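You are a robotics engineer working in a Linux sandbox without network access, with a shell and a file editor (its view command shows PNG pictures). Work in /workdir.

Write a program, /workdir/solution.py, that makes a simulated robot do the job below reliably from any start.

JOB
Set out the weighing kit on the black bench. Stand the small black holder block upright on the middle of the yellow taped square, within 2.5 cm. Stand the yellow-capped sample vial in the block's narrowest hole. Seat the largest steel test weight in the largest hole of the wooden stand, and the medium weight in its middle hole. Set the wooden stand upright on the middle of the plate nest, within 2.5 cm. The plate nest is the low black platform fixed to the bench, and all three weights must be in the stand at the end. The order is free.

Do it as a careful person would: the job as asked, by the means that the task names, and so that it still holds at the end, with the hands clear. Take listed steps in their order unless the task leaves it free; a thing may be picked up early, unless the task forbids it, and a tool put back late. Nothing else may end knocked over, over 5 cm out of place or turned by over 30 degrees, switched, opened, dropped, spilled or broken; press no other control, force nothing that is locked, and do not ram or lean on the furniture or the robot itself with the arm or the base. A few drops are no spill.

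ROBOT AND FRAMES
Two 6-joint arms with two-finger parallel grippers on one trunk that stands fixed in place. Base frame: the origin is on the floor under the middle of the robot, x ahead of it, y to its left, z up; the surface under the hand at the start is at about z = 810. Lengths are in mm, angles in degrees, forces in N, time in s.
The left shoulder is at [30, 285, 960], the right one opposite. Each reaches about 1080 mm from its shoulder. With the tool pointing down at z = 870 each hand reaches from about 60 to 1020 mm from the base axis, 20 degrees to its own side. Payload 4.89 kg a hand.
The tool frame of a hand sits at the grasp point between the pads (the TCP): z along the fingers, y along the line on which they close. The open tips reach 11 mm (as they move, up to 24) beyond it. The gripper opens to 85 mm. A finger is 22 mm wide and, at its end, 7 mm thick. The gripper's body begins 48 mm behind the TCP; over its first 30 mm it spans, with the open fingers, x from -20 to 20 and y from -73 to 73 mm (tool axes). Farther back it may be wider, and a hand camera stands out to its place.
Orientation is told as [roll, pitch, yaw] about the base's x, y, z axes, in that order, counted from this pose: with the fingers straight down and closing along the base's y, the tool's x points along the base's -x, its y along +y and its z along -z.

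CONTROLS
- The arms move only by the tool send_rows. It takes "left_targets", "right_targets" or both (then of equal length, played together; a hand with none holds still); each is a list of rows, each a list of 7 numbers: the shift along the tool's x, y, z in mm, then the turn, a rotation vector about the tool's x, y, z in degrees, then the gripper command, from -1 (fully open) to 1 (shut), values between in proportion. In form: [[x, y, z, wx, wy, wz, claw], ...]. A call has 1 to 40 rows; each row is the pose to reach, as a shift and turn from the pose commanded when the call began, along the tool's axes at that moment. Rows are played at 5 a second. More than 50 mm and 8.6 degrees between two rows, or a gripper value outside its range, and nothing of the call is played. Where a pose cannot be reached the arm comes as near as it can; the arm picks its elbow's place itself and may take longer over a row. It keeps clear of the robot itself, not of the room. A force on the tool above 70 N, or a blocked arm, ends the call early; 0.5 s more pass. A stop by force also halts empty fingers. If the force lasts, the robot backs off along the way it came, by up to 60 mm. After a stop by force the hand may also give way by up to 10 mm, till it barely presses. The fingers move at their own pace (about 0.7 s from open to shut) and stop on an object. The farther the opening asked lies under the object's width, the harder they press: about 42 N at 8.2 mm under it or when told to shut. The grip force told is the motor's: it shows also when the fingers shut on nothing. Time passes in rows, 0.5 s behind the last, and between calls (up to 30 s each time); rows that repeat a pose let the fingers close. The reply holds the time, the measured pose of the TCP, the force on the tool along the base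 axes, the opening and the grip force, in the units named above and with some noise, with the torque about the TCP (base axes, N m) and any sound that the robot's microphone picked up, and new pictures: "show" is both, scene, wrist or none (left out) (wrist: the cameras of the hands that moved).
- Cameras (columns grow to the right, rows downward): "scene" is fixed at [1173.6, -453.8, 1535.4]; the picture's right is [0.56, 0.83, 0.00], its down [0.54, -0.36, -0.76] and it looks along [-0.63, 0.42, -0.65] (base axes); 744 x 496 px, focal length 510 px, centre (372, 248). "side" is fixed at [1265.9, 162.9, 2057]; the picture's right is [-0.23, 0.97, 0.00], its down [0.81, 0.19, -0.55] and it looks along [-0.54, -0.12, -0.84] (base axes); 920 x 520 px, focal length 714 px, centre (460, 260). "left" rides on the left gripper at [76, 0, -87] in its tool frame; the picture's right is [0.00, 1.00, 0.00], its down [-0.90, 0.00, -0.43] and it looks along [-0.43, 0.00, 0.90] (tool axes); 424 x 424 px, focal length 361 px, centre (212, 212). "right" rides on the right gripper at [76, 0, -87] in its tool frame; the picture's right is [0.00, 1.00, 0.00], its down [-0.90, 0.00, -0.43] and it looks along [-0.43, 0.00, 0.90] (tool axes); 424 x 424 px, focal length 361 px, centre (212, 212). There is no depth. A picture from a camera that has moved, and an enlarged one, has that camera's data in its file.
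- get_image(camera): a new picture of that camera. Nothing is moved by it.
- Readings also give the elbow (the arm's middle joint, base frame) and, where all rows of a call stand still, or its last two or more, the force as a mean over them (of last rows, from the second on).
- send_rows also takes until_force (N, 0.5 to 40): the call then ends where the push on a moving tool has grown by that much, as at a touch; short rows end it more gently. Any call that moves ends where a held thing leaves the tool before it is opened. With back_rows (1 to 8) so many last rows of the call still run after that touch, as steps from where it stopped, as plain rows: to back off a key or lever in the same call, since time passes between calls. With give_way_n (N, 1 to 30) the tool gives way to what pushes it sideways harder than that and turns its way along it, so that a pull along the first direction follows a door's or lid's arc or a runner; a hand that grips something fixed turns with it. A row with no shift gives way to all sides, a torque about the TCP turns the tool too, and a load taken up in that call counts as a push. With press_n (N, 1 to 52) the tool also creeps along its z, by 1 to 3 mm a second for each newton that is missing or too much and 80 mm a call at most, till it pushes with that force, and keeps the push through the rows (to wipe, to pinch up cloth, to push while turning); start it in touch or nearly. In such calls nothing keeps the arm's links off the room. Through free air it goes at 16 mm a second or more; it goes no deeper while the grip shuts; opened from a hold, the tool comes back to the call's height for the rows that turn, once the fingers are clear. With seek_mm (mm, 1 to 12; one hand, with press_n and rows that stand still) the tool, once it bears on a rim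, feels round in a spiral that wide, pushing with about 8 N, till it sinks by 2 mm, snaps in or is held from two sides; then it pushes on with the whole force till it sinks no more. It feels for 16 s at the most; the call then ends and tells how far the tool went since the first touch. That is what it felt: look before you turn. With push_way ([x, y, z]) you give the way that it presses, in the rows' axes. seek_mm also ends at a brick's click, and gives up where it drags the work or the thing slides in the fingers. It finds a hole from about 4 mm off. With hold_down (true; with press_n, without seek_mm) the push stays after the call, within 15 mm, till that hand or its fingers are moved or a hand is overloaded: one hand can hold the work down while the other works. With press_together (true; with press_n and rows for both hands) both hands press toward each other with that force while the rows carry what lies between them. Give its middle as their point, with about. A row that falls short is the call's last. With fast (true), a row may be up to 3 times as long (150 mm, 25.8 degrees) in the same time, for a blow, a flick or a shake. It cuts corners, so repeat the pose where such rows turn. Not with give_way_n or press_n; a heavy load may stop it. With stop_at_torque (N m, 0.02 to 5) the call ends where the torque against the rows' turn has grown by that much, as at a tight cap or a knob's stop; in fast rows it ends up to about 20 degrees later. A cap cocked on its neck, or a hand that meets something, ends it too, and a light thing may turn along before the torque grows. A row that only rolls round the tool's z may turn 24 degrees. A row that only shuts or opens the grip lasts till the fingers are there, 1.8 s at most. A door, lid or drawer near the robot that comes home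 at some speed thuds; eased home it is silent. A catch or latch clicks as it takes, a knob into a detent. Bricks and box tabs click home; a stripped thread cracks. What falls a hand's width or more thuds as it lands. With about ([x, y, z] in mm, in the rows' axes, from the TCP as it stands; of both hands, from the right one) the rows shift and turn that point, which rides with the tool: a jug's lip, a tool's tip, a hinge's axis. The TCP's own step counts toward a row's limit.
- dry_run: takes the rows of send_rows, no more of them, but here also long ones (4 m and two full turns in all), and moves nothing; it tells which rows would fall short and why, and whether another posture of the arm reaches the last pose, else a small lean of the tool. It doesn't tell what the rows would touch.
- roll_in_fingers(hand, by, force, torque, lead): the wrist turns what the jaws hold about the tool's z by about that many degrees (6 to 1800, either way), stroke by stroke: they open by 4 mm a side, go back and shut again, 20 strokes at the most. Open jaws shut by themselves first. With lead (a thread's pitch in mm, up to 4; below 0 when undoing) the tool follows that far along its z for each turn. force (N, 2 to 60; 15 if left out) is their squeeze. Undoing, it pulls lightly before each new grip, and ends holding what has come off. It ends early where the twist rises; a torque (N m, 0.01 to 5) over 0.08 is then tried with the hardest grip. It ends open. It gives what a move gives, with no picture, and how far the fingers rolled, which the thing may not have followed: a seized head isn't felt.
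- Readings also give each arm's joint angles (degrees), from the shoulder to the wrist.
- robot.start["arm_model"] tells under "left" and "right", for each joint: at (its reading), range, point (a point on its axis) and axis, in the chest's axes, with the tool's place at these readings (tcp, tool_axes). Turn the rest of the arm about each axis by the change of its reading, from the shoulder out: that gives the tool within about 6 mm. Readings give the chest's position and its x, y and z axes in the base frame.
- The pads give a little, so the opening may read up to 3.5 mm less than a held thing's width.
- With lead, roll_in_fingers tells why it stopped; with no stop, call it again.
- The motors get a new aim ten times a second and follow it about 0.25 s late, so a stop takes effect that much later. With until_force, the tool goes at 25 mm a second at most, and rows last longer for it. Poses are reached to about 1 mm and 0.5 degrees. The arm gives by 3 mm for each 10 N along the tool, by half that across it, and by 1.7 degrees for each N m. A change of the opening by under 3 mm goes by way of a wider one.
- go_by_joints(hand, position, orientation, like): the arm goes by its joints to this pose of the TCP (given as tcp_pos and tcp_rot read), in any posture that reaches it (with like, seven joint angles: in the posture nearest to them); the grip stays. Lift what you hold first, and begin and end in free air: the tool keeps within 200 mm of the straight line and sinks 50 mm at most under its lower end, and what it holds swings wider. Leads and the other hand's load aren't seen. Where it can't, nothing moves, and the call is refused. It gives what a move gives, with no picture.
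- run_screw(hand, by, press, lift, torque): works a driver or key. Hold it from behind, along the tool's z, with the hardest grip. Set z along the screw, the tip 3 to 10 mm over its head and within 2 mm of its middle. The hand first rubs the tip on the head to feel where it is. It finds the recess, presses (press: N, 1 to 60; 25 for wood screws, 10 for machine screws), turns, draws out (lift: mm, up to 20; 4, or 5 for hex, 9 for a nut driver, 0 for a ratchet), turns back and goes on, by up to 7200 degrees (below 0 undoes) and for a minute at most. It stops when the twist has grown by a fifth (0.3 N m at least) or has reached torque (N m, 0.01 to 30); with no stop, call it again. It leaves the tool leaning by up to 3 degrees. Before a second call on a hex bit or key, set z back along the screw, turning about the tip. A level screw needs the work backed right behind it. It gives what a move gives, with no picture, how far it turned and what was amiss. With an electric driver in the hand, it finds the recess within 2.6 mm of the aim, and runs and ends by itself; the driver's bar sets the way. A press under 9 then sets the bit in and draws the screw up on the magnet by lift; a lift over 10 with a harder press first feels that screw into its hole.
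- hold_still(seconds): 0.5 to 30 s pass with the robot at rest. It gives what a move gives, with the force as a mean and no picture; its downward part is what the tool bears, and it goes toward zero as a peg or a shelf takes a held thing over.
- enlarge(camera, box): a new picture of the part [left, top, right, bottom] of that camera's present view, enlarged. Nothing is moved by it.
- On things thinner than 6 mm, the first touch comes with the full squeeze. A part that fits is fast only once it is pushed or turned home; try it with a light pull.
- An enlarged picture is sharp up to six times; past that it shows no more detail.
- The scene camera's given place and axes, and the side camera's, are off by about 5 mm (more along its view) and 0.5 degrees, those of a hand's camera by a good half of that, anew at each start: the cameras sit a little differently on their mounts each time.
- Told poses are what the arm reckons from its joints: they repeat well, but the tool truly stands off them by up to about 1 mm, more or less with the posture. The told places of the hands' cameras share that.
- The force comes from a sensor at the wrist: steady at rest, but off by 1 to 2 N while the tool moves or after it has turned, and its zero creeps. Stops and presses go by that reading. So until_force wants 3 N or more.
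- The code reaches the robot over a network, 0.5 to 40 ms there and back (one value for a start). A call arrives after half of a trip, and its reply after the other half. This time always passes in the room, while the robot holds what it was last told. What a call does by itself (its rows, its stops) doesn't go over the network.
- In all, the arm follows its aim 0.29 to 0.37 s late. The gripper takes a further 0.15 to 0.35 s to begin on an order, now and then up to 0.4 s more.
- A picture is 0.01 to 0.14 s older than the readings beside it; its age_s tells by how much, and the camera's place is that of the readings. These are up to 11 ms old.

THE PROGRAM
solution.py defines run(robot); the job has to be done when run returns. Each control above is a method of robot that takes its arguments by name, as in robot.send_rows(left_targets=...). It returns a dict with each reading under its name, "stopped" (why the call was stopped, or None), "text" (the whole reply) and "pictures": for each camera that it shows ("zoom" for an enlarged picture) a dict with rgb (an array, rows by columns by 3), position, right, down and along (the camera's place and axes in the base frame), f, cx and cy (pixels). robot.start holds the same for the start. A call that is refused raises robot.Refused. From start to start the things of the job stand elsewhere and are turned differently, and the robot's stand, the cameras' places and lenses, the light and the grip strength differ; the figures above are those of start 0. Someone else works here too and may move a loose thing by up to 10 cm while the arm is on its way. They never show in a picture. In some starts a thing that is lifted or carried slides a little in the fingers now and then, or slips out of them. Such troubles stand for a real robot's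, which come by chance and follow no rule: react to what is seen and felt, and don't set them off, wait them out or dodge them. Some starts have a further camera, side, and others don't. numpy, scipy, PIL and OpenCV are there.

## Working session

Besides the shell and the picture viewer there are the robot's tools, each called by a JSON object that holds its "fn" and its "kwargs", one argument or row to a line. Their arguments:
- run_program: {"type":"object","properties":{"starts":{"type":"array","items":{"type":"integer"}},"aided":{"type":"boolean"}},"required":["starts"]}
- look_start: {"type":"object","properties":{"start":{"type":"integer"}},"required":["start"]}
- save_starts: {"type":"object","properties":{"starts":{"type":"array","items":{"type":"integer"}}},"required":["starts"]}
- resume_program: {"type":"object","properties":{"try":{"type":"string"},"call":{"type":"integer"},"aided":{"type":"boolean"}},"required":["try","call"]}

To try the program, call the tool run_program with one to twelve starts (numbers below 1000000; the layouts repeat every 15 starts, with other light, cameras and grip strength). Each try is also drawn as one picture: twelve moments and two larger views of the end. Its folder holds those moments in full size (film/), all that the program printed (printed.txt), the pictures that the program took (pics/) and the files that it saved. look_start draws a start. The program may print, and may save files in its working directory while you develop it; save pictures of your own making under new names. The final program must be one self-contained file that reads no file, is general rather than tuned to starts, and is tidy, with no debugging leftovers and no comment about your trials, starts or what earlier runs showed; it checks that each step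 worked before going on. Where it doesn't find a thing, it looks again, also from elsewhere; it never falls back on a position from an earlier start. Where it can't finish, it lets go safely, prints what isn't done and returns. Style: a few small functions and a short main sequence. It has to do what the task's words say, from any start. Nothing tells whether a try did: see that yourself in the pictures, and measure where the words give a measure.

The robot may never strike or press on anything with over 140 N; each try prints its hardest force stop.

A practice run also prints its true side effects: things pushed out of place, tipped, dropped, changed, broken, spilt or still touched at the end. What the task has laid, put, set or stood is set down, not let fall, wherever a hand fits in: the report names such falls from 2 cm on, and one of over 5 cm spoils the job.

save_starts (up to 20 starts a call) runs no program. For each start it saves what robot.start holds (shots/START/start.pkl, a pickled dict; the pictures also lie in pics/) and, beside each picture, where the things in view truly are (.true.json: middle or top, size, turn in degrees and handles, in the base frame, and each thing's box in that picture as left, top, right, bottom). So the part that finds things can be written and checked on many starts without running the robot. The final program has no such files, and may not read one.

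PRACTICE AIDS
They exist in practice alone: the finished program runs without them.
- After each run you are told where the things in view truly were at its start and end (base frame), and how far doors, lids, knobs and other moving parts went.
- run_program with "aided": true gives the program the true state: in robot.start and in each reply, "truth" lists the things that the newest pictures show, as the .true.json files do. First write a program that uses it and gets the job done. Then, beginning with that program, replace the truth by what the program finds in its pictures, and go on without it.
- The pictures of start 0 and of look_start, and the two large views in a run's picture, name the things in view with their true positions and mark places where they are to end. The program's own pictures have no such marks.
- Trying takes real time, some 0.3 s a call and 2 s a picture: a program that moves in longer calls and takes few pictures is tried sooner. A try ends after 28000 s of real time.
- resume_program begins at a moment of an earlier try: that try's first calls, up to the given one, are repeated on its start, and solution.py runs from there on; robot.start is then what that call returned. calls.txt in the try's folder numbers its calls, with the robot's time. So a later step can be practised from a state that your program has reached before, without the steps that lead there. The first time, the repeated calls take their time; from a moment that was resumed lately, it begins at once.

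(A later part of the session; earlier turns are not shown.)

{"fn": "run_program", "kwargs": {
  "starts": [0,1,4,5,6,7,8,9,10,11,12,14],
  "aided": true
}}

```text
start 0: the program ran to its end; ended at 237 s after 106 calls; force stops 0; side effects: none; picture: runs/005_start0/film.png
truly, at the start (base frame, mm): vial holder block middle [918.0, -108.0, 836.0], turned 175.0 degrees; yellow taped square top [492.0, -60.0, 810.0], turned -90.0 degrees; sample vial middle [503.0, -148.0, 833.0], turned -125.0 degrees; holder block narrow hole top [929.0, -123.0, 835.0], turned 175.0 degrees; hundred gram test weight middle [427.0, -66.0, 829.0], turned 64.0 degrees; 100 gram hole of the stand top [244.0, 50.0, 816.0], turned -90.0 degrees; fifty gram test weight middle [266.0, 254.0, 825.0], turned -52.0 degrees; 50 gram hole of the stand top [244.0, 15.0, 816.0], turned -90.0 degrees; test weight stand middle [244.0, 18.0, 818.0], turned -90.0 degrees; plate nest top [734.0, 104.0, 839.0], turned -90.0 degrees; sample vial middle [400.0, 270.0, 836.0], turned -71.0 degrees; sample vial middle [400.0, 310.0, 836.0], turned -102.0 degrees; vial rack middle [370.0, 260.0, 824.0], turned -90.0 degrees; microplate lid middle [357.0, 90.0, 823.0], turned -90.0 degrees; microplate middle [357.0, 90.0, 817.0], turned -90.0 degrees; sample vial middle [340.0, 310.0, 836.0], turned -104.0 degrees
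truly, at the end (base frame, mm): vial holder block middle [493.0, -61.0, 836.0], turned 179.0 degrees; yellow taped square top [492.0, -60.0, 810.0], turned -90.0 degrees; sample vial middle [505.0, -75.0, 858.0], turned -121.0 degrees; holder block narrow hole top [505.0, -75.0, 835.0], turned 179.0 degrees; hundred gram test weight middle [734.0, 137.0, 864.0], turned 91.0 degrees; 100 gram hole of the stand top [735.0, 137.0, 845.0], turned -90.0 degrees; fifty gram test weight middle [207.0, 176.0, 825.0], turned -45.0 degrees; 50 gram hole of the stand top [735.0, 102.0, 845.0], turned -90.0 degrees; test weight stand middle [735.0, 105.0, 847.0], turned -90.0 degrees; plate nest top [734.0, 104.0, 839.0], turned -90.0 degrees; microplate lid middle [357.0, 90.0, 823.0], turned -90.0 degrees; microplate middle [357.0, 90.0, 817.0], turned -90.0 degrees; twenty gram test weight middle [734.0, 71.0, 856.0], turned -90.0 degrees; front clamp jaw middle [830.0, 113.0, 925.0], slid to -1.1 (shut -1.0, open 3.0); sample vial middle [400.0, 270.0, 836.0], turned -71.0 degrees; vial rack middle [370.0, 260.0, 824.0], turned -90.0 degrees
truly, parts that move: front clamp jaw slides from -1 (shut) to 3 (open) mm: -1.1 at the start, -1.1 to -1.1 on the way, -1.1 at the end; rear clamp jaw slides from -1 (shut) to 3 (open) mm: -1.1 at the start, -1.1 to -1.1 on the way, -1.1 at the end

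start 1: the program ran to its end; ended at 237 s after 108 calls; force stops 0; side effects: none; picture: runs/005_start1/film.png
truly, at the start (base frame, mm): vial holder block middle [864.0, -151.0, 836.0], turned 40.0 degrees; yellow taped square top [492.0, -10.0, 810.0], turned -90.0 degrees; sample vial middle [499.0, -196.0, 833.0], turned -35.0 degrees; holder block narrow hole top [846.0, -149.0, 835.0], turned 40.0 degrees; hundred gram test weight middle [425.0, -70.0, 829.0], turned -21.0 degrees; 100 gram hole of the stand top [272.0, 24.0, 816.0], turned -90.0 degrees; fifty gram test weight middle [351.0, 152.0, 825.0], turned 88.0 degrees; 50 gram hole of the stand top [272.0, -11.0, 816.0], turned -90.0 degrees; test weight stand middle [272.0, -8.0, 818.0], turned -90.0 degrees; plate nest top [734.0, 154.0, 839.0], turned -90.0 degrees; sample vial middle [535.0, 291.0, 836.0], turned -71.0 degrees; sample vial middle [535.0, 331.0, 836.0], turned -102.0 degrees; vial rack middle [505.0, 281.0, 824.0], turned -90.0 degrees; sample vial middle [475.0, 331.0, 836.0], turned -104.0 degrees; front clamp jaw middle [830.0, 163.0, 925.0], slid to -1.1 (shut -1.0, open 3.0); clamp valve middle [655.0, 468.0, 862.0], turned to 0.0 degrees (shut 0.0, open 90.0)
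truly, at the end (base frame, mm): vial holder block middle [499.0, -23.0, 836.0], turned 30.0 degrees; yellow taped square top [492.0, -10.0, 810.0], turned -90.0 degrees; sample vial middle [482.0, -17.0, 858.0], turned -33.0 degrees; holder block narrow hole top [481.0, -18.0, 835.0], turned 30.0 degrees; hundred gram test weight middle [734.0, 187.0, 864.0], turned -90.0 degrees; 100 gram hole of the stand top [734.0, 186.0, 845.0], turned -90.0 degrees; fifty gram test weight middle [734.0, 150.0, 860.0], turned 90.0 degrees; 50 gram hole of the stand top [734.0, 151.0, 845.0], turned -90.0 degrees; test weight stand middle [734.0, 154.0, 847.0], turned -90.0 degrees; plate nest top [734.0, 154.0, 839.0], turned -90.0 degrees; microplate lid middle [492.0, 111.0, 823.0], turned -90.0 degrees; microplate middle [492.0, 111.0, 817.0], turned -90.0 degrees; twenty gram test weight middle [734.0, 120.0, 856.0], turned -90.0 degrees; vial rack middle [505.0, 281.0, 824.0], turned -90.0 degrees; sample vial middle [535.0, 291.0, 836.0], turned -71.0 degrees; sample vial middle [475.0, 331.0, 836.0], turned -104.0 degrees
truly, parts that move: front clamp jaw slides from -1 (shut) to 3 (open) mm: -1.1 at the start, -1.1 to -1.1 on the way, -1.1 at the end; clamp valve turns from 0 (shut) to 90 (open) degrees: 0 at the start, 0 to 0 on the way, 0 at the end; rear clamp jaw slides from -1 (shut) to 3 (open) mm: -1.1 at the start, -1.1 to -1.1 on the way, -1.1 at the end; balance calibrate key slides from 0 (shut) to 2 (open) mm: -0 at the start, -0 to -0 on the way, -0 at the end; balance tare key slides from 0 (shut) to 2 (open) mm: -0 at the start, -0 to -0 on the way, -0 at the end; balance power key slides from 0 (shut) to 2 (open) mm: -0 at the start, -0 to -0 on the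 way, -0 at the end

start 4: the program ran to its end; ended at 238 s after 109 calls; force stops 0; side effects: none; picture: runs/005_start4/film.png
truly, at the start (base frame, mm): vial holder block middle [944.0, -114.0, 836.0], turned 139.0 degrees; yellow taped square top [492.0, 90.0, 810.0], turned -90.0 degrees; sample vial middle [448.0, -286.0, 833.0], turned -127.0 degrees; holder block narrow hole top [944.0, -133.0, 835.0], turned 139.0 degrees; hundred gram test weight middle [372.0, -2.0, 829.0], turned -79.0 degrees; 100 gram hole of the stand top [314.0, 117.0, 816.0], turned -90.0 degrees; fifty gram test weight middle [228.0, 175.0, 825.0], turned -32.0 degrees; 50 gram hole of the stand top [314.0, 82.0, 816.0], turned -90.0 degrees; test weight stand middle [314.0, 85.0, 818.0], turned -90.0 degrees; plate nest top [735.0, 253.0, 839.0], turned -90.0 degrees; glass vial middle [851.0, 263.0, 962.0], turned -60.0 degrees; front clamp jaw middle [830.0, 263.0, 925.0], slid to -1.1 (shut -1.0, open 3.0); emergency stop middle [731.0, 565.0, 899.0], slid to 0.0 (shut 0.0, open 6.0); clamp valve middle [655.0, 568.0, 862.0], turned to 0.0 degrees (shut 0.0, open 90.0); rear clamp jaw middle [873.0, 263.0, 925.0], slid to -1.1 (shut -1.0, open 3.0); sample vial middle [455.0, 420.0, 836.0], turned -71.0 degrees
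truly, at the end (base frame, mm): vial holder block middle [490.0, 91.0, 836.0], turned 119.0 degrees; yellow taped square top [492.0, 90.0, 810.0], turned -90.0 degrees; sample vial middle [483.0, 73.0, 858.0], turned -119.0 degrees; holder block narrow hole top [484.0, 73.0, 835.0], turned 119.0 degrees; hundred gram test weight middle [736.0, 287.0, 864.0], turned -90.0 degrees; 100 gram hole of the stand top [735.0, 286.0, 845.0], turned -90.0 degrees; fifty gram test weight middle [735.0, 252.0, 860.0], turned -90.0 degrees; 50 gram hole of the stand top [735.0, 251.0, 845.0], turned -90.0 degrees; test weight stand middle [735.0, 254.0, 847.0], turned -90.0 degrees; plate nest top [735.0, 253.0, 839.0], turned -90.0 degrees; microplate lid middle [412.0, 240.0, 823.0], turned -90.0 degrees; microplate middle [412.0, 240.0, 817.0], turned -90.0 degrees; twenty gram test weight middle [735.0, 220.0, 856.0], turned -90.0 degrees; vial rack middle [425.0, 410.0, 824.0], turned -90.0 degrees; sample vial middle [455.0, 420.0, 836.0], turned -71.0 degrees; front clamp jaw middle [830.0, 263.0, 925.0], slid to -1.1 (shut -1.0, open 3.0)
truly, parts that move: front clamp jaw slides from -1 (shut) to 3 (open) mm: -1.1 at the start, -1.1 to -1.1 on the way, -1.1 at the end; emergency stop slides from 0 (shut) to 6 (open) mm: 0 at the start, 0 to 0 on the way, 0 at the end; clamp valve turns from 0 (shut) to 90 (open) degrees: 0 at the start, 0 to 0 on the way, 0 at the end; rear clamp jaw slides from -1 (shut) to 3 (open) mm: -1.1 at the start, -1.1 to -1.1 on the way, -1.1 at the end; balance calibrate key slides from 0 (shut) to 2 (open) mm: -0 at the start, -0 to -0 on the way, -0 at the end; balance tare key slides from 0 (shut) to 2 (open) mm: -0 at the start, -0 to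 -0 on the way, -0 at the end; balance power key slides from 0 (shut) to 2 (open) mm: -0 at the start, -0 to -0 on the way, -0 at the end

start 5: the program ran to its end; ended at 242 s after 107 calls; force stops 0; side effects: none; picture: runs/005_start5/film.png
truly, at the start (base frame, mm): vial holder block middle [1027.0, 44.0, 836.0], turned 147.0 degrees; yellow taped square top [492.0, 190.0, 810.0], turned -90.0 degrees; sample vial middle [498.0, -83.0, 833.0], turned -51.0 degrees; holder block narrow hole top [1030.0, 26.0, 835.0], turned 147.0 degrees; hundred gram test weight middle [497.0, -20.0, 829.0], turned -157.0 degrees; 100 gram hole of the stand top [368.0, 180.0, 816.0], turned -90.0 degrees; fifty gram test weight middle [329.0, 228.0, 825.0], turned -17.0 degrees; 50 gram hole of the stand top [368.0, 145.0, 816.0], turned -90.0 degrees; test weight stand middle [368.0, 148.0, 818.0], turned -90.0 degrees; plate nest top [735.0, 353.0, 839.0], turned -90.0 degrees; microplate lid middle [492.0, 314.0, 823.0], turned -90.0 degrees; sample vial middle [535.0, 494.0, 836.0], turned -71.0 degrees; vial rack middle [505.0, 484.0, 824.0], turned -90.0 degrees; microplate middle [492.0, 314.0, 817.0], turned -90.0 degrees; sample vial middle [475.0, 534.0, 836.0], turned -104.0 degrees; sample vial middle [535.0, 534.0, 836.0], turned -102.0 degrees
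truly, at the end (base frame, mm): vial holder block middle [496.0, 181.0, 836.0], turned 121.0 degrees; yellow taped square top [492.0, 190.0, 810.0], turned -90.0 degrees; sample vial middle [491.0, 163.0, 858.0], turned -45.0 degrees; holder block narrow hole top [490.0, 163.0, 835.0], turned 121.0 degrees; hundred gram test weight middle [735.0, 385.0, 864.0], turned -165.0 degrees; 100 gram hole of the stand top [735.0, 385.0, 845.0], turned -90.0 degrees; fifty gram test weight middle [735.0, 350.0, 860.0], turned -15.0 degrees; 50 gram hole of the stand top [735.0, 350.0, 845.0], turned -90.0 degrees; test weight stand middle [735.0, 353.0, 847.0], turned -90.0 degrees; plate nest top [735.0, 353.0, 839.0], turned -90.0 degrees; microplate lid middle [492.0, 314.0, 823.0], turned -90.0 degrees; microplate middle [492.0, 314.0, 817.0], turned -90.0 degrees; twenty gram test weight middle [735.0, 319.0, 856.0], turned -90.0 degrees; vial rack middle [505.0, 484.0, 824.0], turned -90.0 degrees; sample vial middle [535.0, 494.0, 836.0], turned -71.0 degrees; sample vial middle [475.0, 534.0, 836.0], turned -104.0 degrees
truly, parts that move: front clamp jaw slides from -1 (shut) to 3 (open) mm: -1.1 at the start, -1.1 to -1.1 on the way, -1.1 at the end; rear clamp jaw slides from -1 (shut) to 3 (open) mm: -1.1 at the start, -1.1 to -1.1 on the way, -1.1 at the end

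start 6: the program ran to its end; ended at 217 s after 106 calls; force stops 0; side effects: none; picture: runs/005_start6/film.png
truly, at the start (base frame, mm): vial holder block middle [890.0, 58.0, 836.0], turned -5.0 degrees; yellow taped square top [492.0, 40.0, 810.0], turned -90.0 degrees; sample vial middle [446.0, -12.0, 833.0], turned 93.0 degrees; holder block narrow hole top [879.0, 73.0, 835.0], turned -5.0 degrees; hundred gram test weight middle [363.0, -173.0, 829.0], turned 95.0 degrees; 100 gram hole of the stand top [318.0, 18.0, 816.0], turned -90.0 degrees; fifty gram test weight middle [295.0, 173.0, 825.0], turned 134.0 degrees; 50 gram hole of the stand top [318.0, -17.0, 816.0], turned -90.0 degrees; test weight stand middle [318.0, -14.0, 818.0], turned -90.0 degrees; plate nest top [734.0, 204.0, 839.0], turned -90.0 degrees; emergency stop middle [731.0, 515.0, 899.0], slid to 0.0 (shut 0.0, open 6.0); clamp valve middle [655.0, 518.0, 862.0], turned to 0.0 degrees (shut 0.0, open 90.0); sample vial middle [485.0, 370.0, 836.0], turned -71.0 degrees; sample vial middle [485.0, 410.0, 836.0], turned -102.0 degrees; front clamp jaw middle [830.0, 213.0, 925.0], slid to -1.1 (shut -1.0, open 3.0); glass vial middle [851.0, 213.0, 962.0], turned -60.0 degrees
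truly, at the end (base frame, mm): vial holder block middle [492.0, 40.0, 836.0], turned 0.0 degrees; yellow taped square top [492.0, 40.0, 810.0], turned -90.0 degrees; sample vial middle [479.0, 54.0, 858.0], turned 90.0 degrees; holder block narrow hole top [479.0, 53.0, 835.0], turned 0.0 degrees; hundred gram test weight middle [733.0, 237.0, 864.0], turned 90.0 degrees; 100 gram hole of the stand top [734.0, 236.0, 845.0], turned -90.0 degrees; fifty gram test weight middle [304.0, 108.0, 819.0], turned -151.0 degrees; 50 gram hole of the stand top [734.0, 201.0, 845.0], turned -90.0 degrees; test weight stand middle [734.0, 204.0, 847.0], turned -90.0 degrees; plate nest top [734.0, 204.0, 839.0], turned -90.0 degrees; microplate lid middle [442.0, 190.0, 823.0], turned -90.0 degrees; microplate middle [442.0, 190.0, 817.0], turned -90.0 degrees; twenty gram test weight middle [734.0, 170.0, 856.0], turned -90.0 degrees; vial rack middle [455.0, 360.0, 824.0], turned -90.0 degrees; sample vial middle [485.0, 370.0, 836.0], turned -71.0 degrees; sample vial middle [485.0, 410.0, 836.0], turned -102.0 degrees
truly, parts that move: emergency stop slides from 0 (shut) to 6 (open) mm: 0 at the start, 0 to 0 on the way, 0 at the end; clamp valve turns from 0 (shut) to 90 (open) degrees: 0 at the start, 0 to 0 on the way, 0 at the end; front clamp jaw slides from -1 (shut) to 3 (open) mm: -1.1 at the start, -1.1 to -1.1 on the way, -1.1 at the end; rear clamp jaw slides from -1 (shut) to 3 (open) mm: -1.1 at the start, -1.1 to -1.1 on the way, -1.1 at the end

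start 7: the program ran to its end; ended at 209 s after 106 calls; force stops 0; side effects: none; picture: runs/005_start7/film.png
truly, at the start (base frame, mm): vial holder block middle [1089.0, -440.0, 836.0], turned -92.0 degrees; yellow taped square top [492.0, -310.0, 810.0], turned -90.0 degrees; sample vial middle [608.0, -535.0, 833.0], turned -121.0 degrees; holder block narrow hole top [1103.0, -428.0, 835.0], turned -92.0 degrees; hundred gram test weight middle [444.0, -451.0, 829.0], turned 160.0 degrees; 100 gram hole of the stand top [281.0, -302.0, 816.0], turned -90.0 degrees; fifty gram test weight middle [266.0, -171.0, 825.0], turned -160.0 degrees; 50 gram hole of the stand top [281.0, -337.0, 816.0], turned -90.0 degrees; test weight stand middle [281.0, -334.0, 818.0], turned -90.0 degrees; plate nest top [734.0, -147.0, 839.0], turned -90.0 degrees; sample vial middle [448.0, 20.0, 836.0], turned -71.0 degrees; sample vial middle [448.0, 60.0, 836.0], turned -102.0 degrees; vial rack middle [418.0, 10.0, 824.0], turned -90.0 degrees; sample vial middle [388.0, 60.0, 836.0], turned -104.0 degrees; twenty gram test weight middle [281.0, -368.0, 827.0], turned -90.0 degrees; microplate lid middle [405.0, -160.0, 823.0], turned -90.0 degrees
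truly, at the end (base frame, mm): vial holder block middle [497.0, -316.0, 836.0], turned -112.0 degrees; yellow taped square top [492.0, -310.0, 810.0], turned -90.0 degrees; sample vial middle [515.0, -310.0, 858.0], turned -122.0 degrees; holder block narrow hole top [515.0, -310.0, 835.0], turned -112.0 degrees; hundred gram test weight middle [734.0, -114.0, 864.0], turned 150.0 degrees; 100 gram hole of the stand top [734.0, -115.0, 845.0], turned -90.0 degrees; fifty gram test weight middle [735.0, -151.0, 860.0], turned -165.0 degrees; 50 gram hole of the stand top [734.0, -150.0, 845.0], turned -90.0 degrees; test weight stand middle [734.0, -147.0, 847.0], turned -90.0 degrees; plate nest top [734.0, -147.0, 839.0], turned -90.0 degrees; microplate lid middle [405.0, -160.0, 823.0], turned -90.0 degrees; microplate middle [405.0, -160.0, 817.0], turned -90.0 degrees; twenty gram test weight middle [734.0, -181.0, 856.0], turned -90.0 degrees; sample vial middle [448.0, 20.0, 836.0], turned -71.0 degrees; vial rack middle [418.0, 10.0, 824.0], turned -90.0 degrees; front clamp jaw middle [830.0, -137.0, 925.0], slid to -1.1 (shut -1.0, open 3.0)
truly, parts that move: front clamp jaw slides from -1 (shut) to 3 (open) mm: -1.1 at the start, -1.1 to -1.1 on the way, -1.1 at the end; rear clamp jaw slides from -1 (shut) to 3 (open) mm: -1.1 at the start, -1.1 to -1.1 on the way, -1.1 at the end; balance calibrate key slides from 0 (shut) to 2 (open) mm: -0 at the start, -0 to -0 on the way, -0 at the end; balance tare key slides from 0 (shut) to 2 (open) mm: -0 at the start, -0 to -0 on the way, -0 at the end

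start 8: the program ran to its end; ended at 237 s after 113 calls; force stops 0; side effects: none; picture: runs/005_start8/film.png
truly, at the start (base frame, mm): vial holder block middle [943.0, -58.0, 836.0], turned 139.0 degrees; yellow taped square top [492.0, -60.0, 810.0], turned -90.0 degrees; sample vial middle [426.0, -86.0, 833.0], turned 88.0 degrees; holder block narrow hole top [944.0, -77.0, 835.0], turned 139.0 degrees; hundred gram test weight middle [340.0, -229.0, 829.0], turned 93.0 degrees; 100 gram hole of the stand top [212.0, -15.0, 816.0], turned -90.0 degrees; fifty gram test weight middle [210.0, 53.0, 825.0], turned -90.0 degrees; 50 gram hole of the stand top [212.0, -50.0, 816.0], turned -90.0 degrees; test weight stand middle [212.0, -47.0, 818.0], turned -90.0 degrees; plate nest top [735.0, 103.0, 839.0], turned -90.0 degrees; sample vial middle [505.0, 270.0, 836.0], turned -71.0 degrees; vial rack middle [475.0, 260.0, 824.0], turned -90.0 degrees; microplate lid middle [462.0, 90.0, 823.0], turned -90.0 degrees; sample vial middle [505.0, 310.0, 836.0], turned -102.0 degrees; microplate middle [462.0, 90.0, 817.0], turned -90.0 degrees; sample vial middle [445.0, 310.0, 836.0], turned -104.0 degrees
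truly, at the end (base frame, mm): vial holder block middle [491.0, -59.0, 836.0], turned 59.0 degrees; yellow taped square top [492.0, -60.0, 810.0], turned -90.0 degrees; sample vial middle [473.0, -63.0, 858.0], turned 90.0 degrees; holder block narrow hole top [473.0, -63.0, 835.0], turned 59.0 degrees; hundred gram test weight middle [735.0, 135.0, 864.0], turned 90.0 degrees; 100 gram hole of the stand top [735.0, 135.0, 845.0], turned -90.0 degrees; fifty gram test weight middle [735.0, 99.0, 860.0], turned -180.0 degrees; 50 gram hole of the stand top [735.0, 100.0, 845.0], turned -90.0 degrees; test weight stand middle [735.0, 103.0, 847.0], turned -90.0 degrees; plate nest top [735.0, 103.0, 839.0], turned -90.0 degrees; microplate lid middle [462.0, 90.0, 823.0], turned -90.0 degrees; microplate middle [462.0, 90.0, 817.0], turned -90.0 degrees; twenty gram test weight middle [734.0, 69.0, 856.0], turned -90.0 degrees; vial rack middle [475.0, 260.0, 824.0], turned -90.0 degrees; sample vial middle [505.0, 270.0, 836.0], turned -71.0 degrees; sample vial middle [445.0, 310.0, 836.0], turned -104.0 degrees
truly, parts that move: front clamp jaw slides from -1 (shut) to 3 (open) mm: -1.1 at the start, -1.1 to -1.1 on the way, -1.1 at the end; rear clamp jaw slides from -1 (shut) to 3 (open) mm: -1.1 at the start, -1.1 to -1.1 on the way, -1.1 at the end; balance calibrate key slides from 0 (shut) to 2 (open) mm: -0 at the start, -0 to -0 on the way, -0 at the end; balance tare key slides from 0 (shut) to 2 (open) mm: -0 at the start, -0 to -0 on the way, -0 at the end; balance power key slides from 0 (shut) to 2 (open) mm: -0 at the start, -0 to -0 on the way, -0 at the end

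start 9: the program ran to its end; ended at 217 s after 103 calls; force stops 0; side effects: none; picture: runs/005_start9/film.png
truly, at the start (base frame, mm): vial holder block middle [900.0, -156.0, 836.0], turned 11.0 degrees; yellow taped square top [492.0, -10.0, 810.0], turned -90.0 degrees; sample vial middle [623.0, -288.0, 833.0], turned -132.0 degrees; holder block narrow hole top [885.0, -145.0, 835.0], turned 11.0 degrees; hundred gram test weight middle [473.0, -110.0, 829.0], turned 95.0 degrees; 100 gram hole of the stand top [357.0, 25.0, 816.0], turned -90.0 degrees; fifty gram test weight middle [379.0, 199.0, 825.0], turned -115.0 degrees; 50 gram hole of the stand top [357.0, -10.0, 816.0], turned -90.0 degrees; test weight stand middle [357.0, -7.0, 818.0], turned -90.0 degrees; plate nest top [735.0, 153.0, 839.0], turned -90.0 degrees; microplate lid middle [463.0, 140.0, 823.0], turned -90.0 degrees; sample vial middle [506.0, 320.0, 836.0], turned -71.0 degrees; microplate middle [463.0, 140.0, 817.0], turned -90.0 degrees; front clamp jaw middle [830.0, 163.0, 925.0], slid to -1.1 (shut -1.0, open 3.0); vial rack middle [476.0, 310.0, 824.0], turned -90.0 degrees; glass vial middle [851.0, 163.0, 962.0], turned -60.0 degrees
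truly, at the end (base frame, mm): vial holder block middle [502.0, -8.0, 836.0], turned 8.0 degrees; yellow taped square top [492.0, -10.0, 810.0], turned -90.0 degrees; sample vial middle [488.0, 4.0, 858.0], turned -138.0 degrees; holder block narrow hole top [488.0, 3.0, 835.0], turned 8.0 degrees; hundred gram test weight middle [366.0, 41.0, 838.0], turned 111.0 degrees; 100 gram hole of the stand top [372.0, 40.0, 816.0], turned -76.0 degrees; fifty gram test weight middle [381.0, 7.0, 831.0], turned -163.0 degrees; 50 gram hole of the stand top [381.0, 6.0, 816.0], turned -76.0 degrees; test weight stand middle [380.0, 9.0, 818.0], turned -76.0 degrees; plate nest top [735.0, 153.0, 839.0], turned -90.0 degrees; twenty gram test weight middle [388.0, -24.0, 827.0], turned -72.0 degrees; microplate lid middle [463.0, 140.0, 823.0], turned -90.0 degrees; microplate middle [463.0, 140.0, 817.0], turned -90.0 degrees; vial rack middle [476.0, 310.0, 824.0], turned -90.0 degrees; sample vial middle [506.0, 320.0, 836.0], turned -71.0 degrees; sample vial middle [446.0, 360.0, 836.0], turned -104.0 degrees
truly, parts that move: front clamp jaw slides from -1 (shut) to 3 (open) mm: -1.1 at the start, -1.1 to -1.1 on the way, -1.1 at the end; rear clamp jaw slides from -1 (shut) to 3 (open) mm: -1.1 at the start, -1.1 to -1.1 on the way, -1.1 at the end

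start 10: the program ran to its end; ended at 241 s after 111 calls; force stops 0; side effects: none; picture: runs/005_start10/film.png
truly, at the start (base frame, mm): vial holder block middle [777.0, -94.0, 836.0], turned -124.0 degrees; yellow taped square top [492.0, -10.0, 810.0], turned -90.0 degrees; sample vial middle [383.0, -202.0, 833.0], turned 130.0 degrees; holder block narrow hole top [795.0, -91.0, 835.0], turned -124.0 degrees; hundred gram test weight middle [329.0, -183.0, 829.0], turned -166.0 degrees; 100 gram hole of the stand top [285.0, 67.0, 816.0], turned -90.0 degrees; fifty gram test weight middle [240.0, 158.0, 825.0], turned 0.0 degrees; 50 gram hole of the stand top [285.0, 32.0, 816.0], turned -90.0 degrees; test weight stand middle [285.0, 35.0, 818.0], turned -90.0 degrees; plate nest top [735.0, 153.0, 839.0], turned -90.0 degrees; glass vial middle [851.0, 163.0, 962.0], turned -60.0 degrees; front clamp jaw middle [830.0, 163.0, 925.0], slid to -1.1 (shut -1.0, open 3.0); rear clamp jaw middle [873.0, 163.0, 925.0], slid to -1.1 (shut -1.0, open 3.0); vial clamp module middle [858.0, 163.0, 875.0], turned -90.0 degrees; emergency stop middle [731.0, 465.0, 899.0], slid to 0.0 (shut 0.0, open 6.0); sample vial middle [464.0, 320.0, 836.0], turned -71.0 degrees
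truly, at the end (base frame, mm): vial holder block middle [493.0, -8.0, 836.0], turned -113.0 degrees; yellow taped square top [492.0, -10.0, 810.0], turned -90.0 degrees; sample vial middle [511.0, -2.0, 858.0], turned 135.0 degrees; holder block narrow hole top [510.0, -2.0, 835.0], turned -113.0 degrees; hundred gram test weight middle [735.0, 185.0, 864.0], turned 166.0 degrees; 100 gram hole of the stand top [735.0, 184.0, 845.0], turned -90.0 degrees; fifty gram test weight middle [735.0, 148.0, 860.0], turned 91.0 degrees; 50 gram hole of the stand top [735.0, 149.0, 845.0], turned -90.0 degrees; test weight stand middle [735.0, 152.0, 847.0], turned -90.0 degrees; plate nest top [735.0, 153.0, 839.0], turned -90.0 degrees; microplate lid middle [421.0, 140.0, 823.0], turned -90.0 degrees; microplate middle [421.0, 140.0, 817.0], turned -90.0 degrees; twenty gram test weight middle [735.0, 118.0, 856.0], turned -90.0 degrees; sample vial middle [464.0, 320.0, 836.0], turned -71.0 degrees; vial rack middle [434.0, 310.0, 824.0], turned -90.0 degrees; front clamp jaw middle [830.0, 163.0, 925.0], slid to -1.1 (shut -1.0, open 3.0)
truly, parts that move: front clamp jaw slides from -1 (shut) to 3 (open) mm: -1.1 at the start, -1.1 to -1.1 on the way, -1.1 at the end; rear clamp jaw slides from -1 (shut) to 3 (open) mm: -1.1 at the start, -1.1 to -1.1 on the way, -1.1 at the end; emergency stop slides from 0 (shut) to 6 (open) mm: 0 at the start, 0 to 0 on the way, 0 at the end; balance calibrate key slides from 0 (shut) to 2 (open) mm: -0 at the start, -0 to -0 on the way, -0 at the end; balance tare key slides from 0 (shut) to 2 (open) mm: -0 at the start, -0 to -0 on the way, -0 at the end; balance power key slides from 0 (shut) to 2 (open) mm: -0 at the start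, -0 to -0 on the way, -0 at the end

start 11: the program ran to its end; ended at 227 s after 107 calls; force stops 0; side effects: none; picture: runs/005_start11/film.png
truly, at the start (base frame, mm): vial holder block middle [885.0, -48.0, 836.0], turned -92.0 degrees; yellow taped square top [492.0, 40.0, 810.0], turned -90.0 degrees; sample vial middle [366.0, 95.0, 833.0], turned 23.0 degrees; holder block narrow hole top [899.0, -36.0, 835.0], turned -92.0 degrees; hundred gram test weight middle [468.0, -36.0, 829.0], turned -4.0 degrees; 100 gram hole of the stand top [251.0, 104.0, 816.0], turned -90.0 degrees; fifty gram test weight middle [272.0, 196.0, 825.0], turned -172.0 degrees; 50 gram hole of the stand top [251.0, 69.0, 816.0], turned -90.0 degrees; test weight stand middle [251.0, 72.0, 818.0], turned -90.0 degrees; plate nest top [735.0, 203.0, 839.0], turned -90.0 degrees; sample vial middle [459.0, 370.0, 836.0], turned -71.0 degrees; sample vial middle [459.0, 410.0, 836.0], turned -102.0 degrees; vial rack middle [429.0, 360.0, 824.0], turned -90.0 degrees; sample vial middle [399.0, 410.0, 836.0], turned -104.0 degrees; clamp valve middle [655.0, 518.0, 862.0], turned to 0.0 degrees (shut 0.0, open 90.0); microplate lid middle [416.0, 190.0, 823.0], turned -90.0 degrees
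truly, at the end (base frame, mm): vial holder block middle [492.0, 39.0, 836.0], turned -90.0 degrees; yellow taped square top [492.0, 40.0, 810.0], turned -90.0 degrees; sample vial middle [506.0, 52.0, 858.0], turned 30.0 degrees; holder block narrow hole top [506.0, 52.0, 835.0], turned -90.0 degrees; hundred gram test weight middle [736.0, 236.0, 864.0], turned -85.0 degrees; 100 gram hole of the stand top [735.0, 236.0, 845.0], turned -90.0 degrees; fifty gram test weight middle [736.0, 201.0, 860.0], turned 180.0 degrees; 50 gram hole of the stand top [735.0, 201.0, 845.0], turned -90.0 degrees; test weight stand middle [735.0, 204.0, 847.0], turned -90.0 degrees; plate nest top [735.0, 203.0, 839.0], turned -90.0 degrees; microplate lid middle [416.0, 190.0, 823.0], turned -90.0 degrees; microplate middle [416.0, 190.0, 817.0], turned -90.0 degrees; twenty gram test weight middle [735.0, 169.0, 856.0], turned -90.0 degrees; sample vial middle [459.0, 370.0, 836.0], turned -71.0 degrees; vial rack middle [429.0, 360.0, 824.0], turned -90.0 degrees; front clamp jaw middle [830.0, 213.0, 925.0], slid to -1.1 (shut -1.0, open 3.0)
truly, parts that move: clamp valve turns from 0 (shut) to 90 (open) degrees: 0 at the start, 0 to 0 on the way, 0 at the end; front clamp jaw slides from -1 (shut) to 3 (open) mm: -1.1 at the start, -1.1 to -1.1 on the way, -1.1 at the end; rear clamp jaw slides from -1 (shut) to 3 (open) mm: -1.1 at the start, -1.1 to -1.1 on the way, -1.1 at the end; balance calibrate key slides from 0 (shut) to 2 (open) mm: -0 at the start, -0 to -0 on the way, -0 at the end; balance tare key slides from 0 (shut) to 2 (open) mm: -0 at the start, -0 to -0 on the way, -0 at the end; balance power key slides from 0 (shut) to 2 (open) mm: -0 at the start,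 -0 to -0 on the way, -0 at the end

start 12: the program ran to its end; ended at 212 s after 105 calls; force stops 0; side effects: none; picture: runs/005_start12/film.png
truly, at the start (base frame, mm): vial holder block middle [901.0, -91.0, 836.0], turned -84.0 degrees; yellow taped square top [492.0, -60.0, 810.0], turned -90.0 degrees; sample vial middle [217.0, -226.0, 833.0], turned -24.0 degrees; holder block narrow hole top [913.0, -77.0, 835.0], turned -84.0 degrees; hundred gram test weight middle [422.0, -217.0, 829.0], turned 71.0 degrees; 100 gram hole of the stand top [228.0, -70.0, 816.0], turned -90.0 degrees; fifty gram test weight middle [240.0, -21.0, 825.0], turned -25.0 degrees; 50 gram hole of the stand top [228.0, -105.0, 816.0], turned -90.0 degrees; test weight stand middle [228.0, -102.0, 818.0], turned -90.0 degrees; plate nest top [735.0, 103.0, 839.0], turned -90.0 degrees; sample vial middle [475.0, 270.0, 836.0], turned -71.0 degrees; microplate lid middle [432.0, 90.0, 823.0], turned -90.0 degrees; microplate middle [432.0, 90.0, 817.0], turned -90.0 degrees; vial rack middle [445.0, 260.0, 824.0], turned -90.0 degrees; sample vial middle [475.0, 310.0, 836.0], turned -102.0 degrees; sample vial middle [415.0, 310.0, 836.0], turned -104.0 degrees
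truly, at the end (base frame, mm): vial holder block middle [491.0, -61.0, 836.0], turned -90.0 degrees; yellow taped square top [492.0, -60.0, 810.0], turned -90.0 degrees; sample vial middle [504.0, -48.0, 858.0], turned -31.0 degrees; holder block narrow hole top [505.0, -48.0, 835.0], turned -90.0 degrees; hundred gram test weight middle [734.0, 137.0, 864.0], turned 91.0 degrees; 100 gram hole of the stand top [734.0, 136.0, 845.0], turned -90.0 degrees; fifty gram test weight middle [331.0, 0.0, 819.0], turned -17.0 degrees; 50 gram hole of the stand top [734.0, 101.0, 845.0], turned -90.0 degrees; test weight stand middle [734.0, 104.0, 847.0], turned -90.0 degrees; plate nest top [735.0, 103.0, 839.0], turned -90.0 degrees; microplate lid middle [432.0, 90.0, 823.0], turned -90.0 degrees; microplate middle [432.0, 90.0, 817.0], turned -90.0 degrees; twenty gram test weight middle [734.0, 70.0, 856.0], turned -90.0 degrees; vial rack middle [445.0, 260.0, 824.0], turned -90.0 degrees; sample vial middle [475.0, 270.0, 836.0], turned -71.0 degrees; front clamp jaw middle [830.0, 113.0, 925.0], slid to -1.1 (shut -1.0, open 3.0)
truly, parts that move: front clamp jaw slides from -1 (shut) to 3 (open) mm: -1.1 at the start, -1.1 to -1.1 on the way, -1.1 at the end; rear clamp jaw slides from -1 (shut) to 3 (open) mm: -1.1 at the start, -1.1 to -1.1 on the way, -1.1 at the end; balance calibrate key slides from 0 (shut) to 2 (open) mm: -0 at the start, -0 to -0 on the way, -0 at the end; balance tare key slides from 0 (shut) to 2 (open) mm: -0 at the start, -0 to -0 on the way, -0 at the end

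start 14: the program ran to its end; ended at 222 s after 106 calls; force stops 0; side effects: none; picture: runs/005_start14/film.png
truly, at the start (base frame, mm): vial holder block middle [944.0, -38.0, 836.0], turned 82.0 degrees; yellow taped square top [492.0, -10.0, 810.0], turned -90.0 degrees; sample vial middle [584.0, -301.0, 833.0], turned -152.0 degrees; holder block narrow hole top [929.0, -49.0, 835.0], turned 82.0 degrees; hundred gram test weight middle [370.0, -180.0, 829.0], turned -163.0 degrees; 100 gram hole of the stand top [351.0, -10.0, 816.0], turned -90.0 degrees; fifty gram test weight middle [227.0, 155.0, 825.0], turned 125.0 degrees; 50 gram hole of the stand top [351.0, -45.0, 816.0], turned -90.0 degrees; test weight stand middle [351.0, -42.0, 818.0], turned -90.0 degrees; plate nest top [735.0, 153.0, 839.0], turned -90.0 degrees; microplate lid middle [372.0, 140.0, 823.0], turned -90.0 degrees; sample vial middle [415.0, 320.0, 836.0], turned -71.0 degrees; microplate middle [372.0, 140.0, 817.0], turned -90.0 degrees; vial rack middle [385.0, 310.0, 824.0], turned -90.0 degrees; sample vial middle [415.0, 360.0, 836.0], turned -102.0 degrees; front clamp jaw middle [830.0, 163.0, 925.0], slid to -1.1 (shut -1.0, open 3.0)
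truly, at the end (base frame, mm): vial holder block middle [493.0, -7.0, 836.0], turned 89.0 degrees; yellow taped square top [492.0, -10.0, 810.0], turned -90.0 degrees; sample vial middle [479.0, -19.0, 858.0], turned -149.0 degrees; holder block narrow hole top [479.0, -19.0, 835.0], turned 89.0 degrees; hundred gram test weight middle [736.0, 185.0, 864.0], turned -165.0 degrees; 100 gram hole of the stand top [735.0, 184.0, 845.0], turned -90.0 degrees; fifty gram test weight middle [243.0, 68.0, 819.0], turned 97.0 degrees; 50 gram hole of the stand top [735.0, 149.0, 845.0], turned -90.0 degrees; test weight stand middle [735.0, 152.0, 847.0], turned -90.0 degrees; plate nest top [735.0, 153.0, 839.0], turned -90.0 degrees; microplate lid middle [372.0, 140.0, 823.0], turned -90.0 degrees; microplate middle [372.0, 140.0, 817.0], turned -90.0 degrees; twenty gram test weight middle [735.0, 118.0, 856.0], turned -90.0 degrees; sample vial middle [415.0, 320.0, 836.0], turned -71.0 degrees; vial rack middle [385.0, 310.0, 824.0], turned -90.0 degrees; front clamp jaw middle [830.0, 163.0, 925.0], slid to -1.1 (shut -1.0, open 3.0)
truly, parts that move: front clamp jaw slides from -1 (shut) to 3 (open) mm: -1.1 at the start, -1.1 to -1.1 on the way, -1.1 at the end; rear clamp jaw slides from -1 (shut) to 3 (open) mm: -1.1 at the start, -1.1 to -1.1 on the way, -1.1 at the end
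```

```bash
cd /workdir; for s in 0 1 4 5 6 7 8 9 10 11 12 14; do echo == $s $(grep -m1 gripped runs/005_start$s/printed.txt | grep -o 'open.*F'); python3 - <<E
import re,numpy as np
g=None
for l in open('runs/005_start$s/printed.txt'):
    m=re.match(r'\s+(\w+) (\w+) t (\S+) rel \[(.*?)\] tilt (\d+) foot (\S+) open (\S+)',l)
    if m:
        r=np.array(m[4].split(),float)
        if m[2]=='gripped': g=r
        elif (np.linalg.norm(r-g)>2 or int(m[5])>1) and m[2] in('lifted','carried') or m[2]=='sought': print('  ',m[1],m[2],(r-g).round(1),'tilt',m[5],'foot',m[6],'open',m[7])
    elif 'moved' in l or 'left the' in l and 'stop:' in l or 'TROUBLE' in l and 'left the' not in l or 'blocked' in l: print(l.rstrip()[:90])
E
done
```

```text
== 0 open 22.0 41.4 F
   big sought [-0.8 -0.5  0.1] tilt 0 foot 816.0 open 22.0
   med lifted [ 0.   0.3 25.5] tilt 0 foot 810.0 open 0.0
   med carried [187.3  60.3  32.1] tilt 0 foot 810.0 open 0.0
TROUBLE med lost
== 1 open 22.0 36.7 F
   block carried [ 6.8 -0.6 20.2] tilt 0 foot 810.0 open 46.0
== 4 open 21.8 33.8 F
   vial lifted [ 0.1 -0.8 -0.3] tilt 2 foot 834.0 open 14.4
   vial sought [ 0.8 -0.6 -0.2] tilt 2 foot 835.0 open 14.4
== 5 open 21.7 31.4 F
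   block carried [-6.4 -0.6 25.3] tilt 0 foot 810.0 open 51.1
TROUBLE block the left arm did not arrive: None [488.5 195.4 874.3 119.6  36.2] [488.3 196
== 6 open 22.0 37.8 F
   big sought [ 0.4 -0.1  0.2] tilt 0 foot 816.0 open 22.0
   stop: 113.0 stopped in row 10 (left hand): the held thing left the tool; the commanded 
   med carried [125.4 -14.   69.6] tilt 90 foot 809.0 open 0.0
   stand lifted [ 0.5 -0.2  4.2] tilt 1 foot 829.0 open 42.2
   stand carried [0.7 0.  4. ] tilt 1 foot 850.0 open 42.2
== 7 open 21.6 34.0 F
   vial sought [ 0.1 -0.1  0.2] tilt 0 foot 836.0 open 14.3
== 8 open 22.0 34.9 F
  moved by [ 41. -43.   0.]
  moved by [ 12. -12.   0.]
   vial sought [-0.1 -0.5 -0.1] tilt 1 foot 835.0 open 14.4
== 9 open 22.0 20.1 F
   stand lifted [-2.3  0.4 27.3] tilt 0 foot 810.0 open 0.0
   stop: 135.6 stopped in row 4 (left hand): the held thing left the tool; the commanded p
   stand carried [-10.1 -25.2  30.8] tilt 0 foot 810.0 open 0.0
   block carried [-11.3  -0.6  19.2] tilt 0 foot 810.0 open 46.4
TROUBLE block the right arm did not arrive: None [491.4   0.5 871.8  99.7  45. ] [490.4  -
   vial sought [0.7 0.  0.4] tilt 0 foot 837.0 open 14.8
== 10 open 21.4 21.3 F
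  moved by [-10. -59.   0.]
   vial sought [ 0.1  0.9 -0.1] tilt 1 foot 835.0 open 14.9
== 11 open 21.9 30.9 F
== 12 open 22.0 20.9 F
   med lifted [ 0.2  0.  26. ] tilt 0 foot 810.0 open 0.0
   med carried [-68.8 -14.   31.4] tilt 0 foot 810.0 open 0.0
TROUBLE med lost
== 14 open 21.6 30.8 F
   stop: 108.7 stopped in row 10 (left hand): the held thing left the tool; the commanded 
   med carried [107.5 -86.1  52.8] tilt 90 foot 807.0 open 0.0
  moved by [-95.   2.   0.]
   block carried [-6.6 -0.2 21.6] tilt 0 foot 810.0 open 50.8
TROUBLE block the left arm did not arrive: None [492.9  -5.1 875.4  89.9  15.2] [492.   -6
   vial carried [-0.2  0.4  2.1] tilt 2 foot 875.0 open 13.6
```

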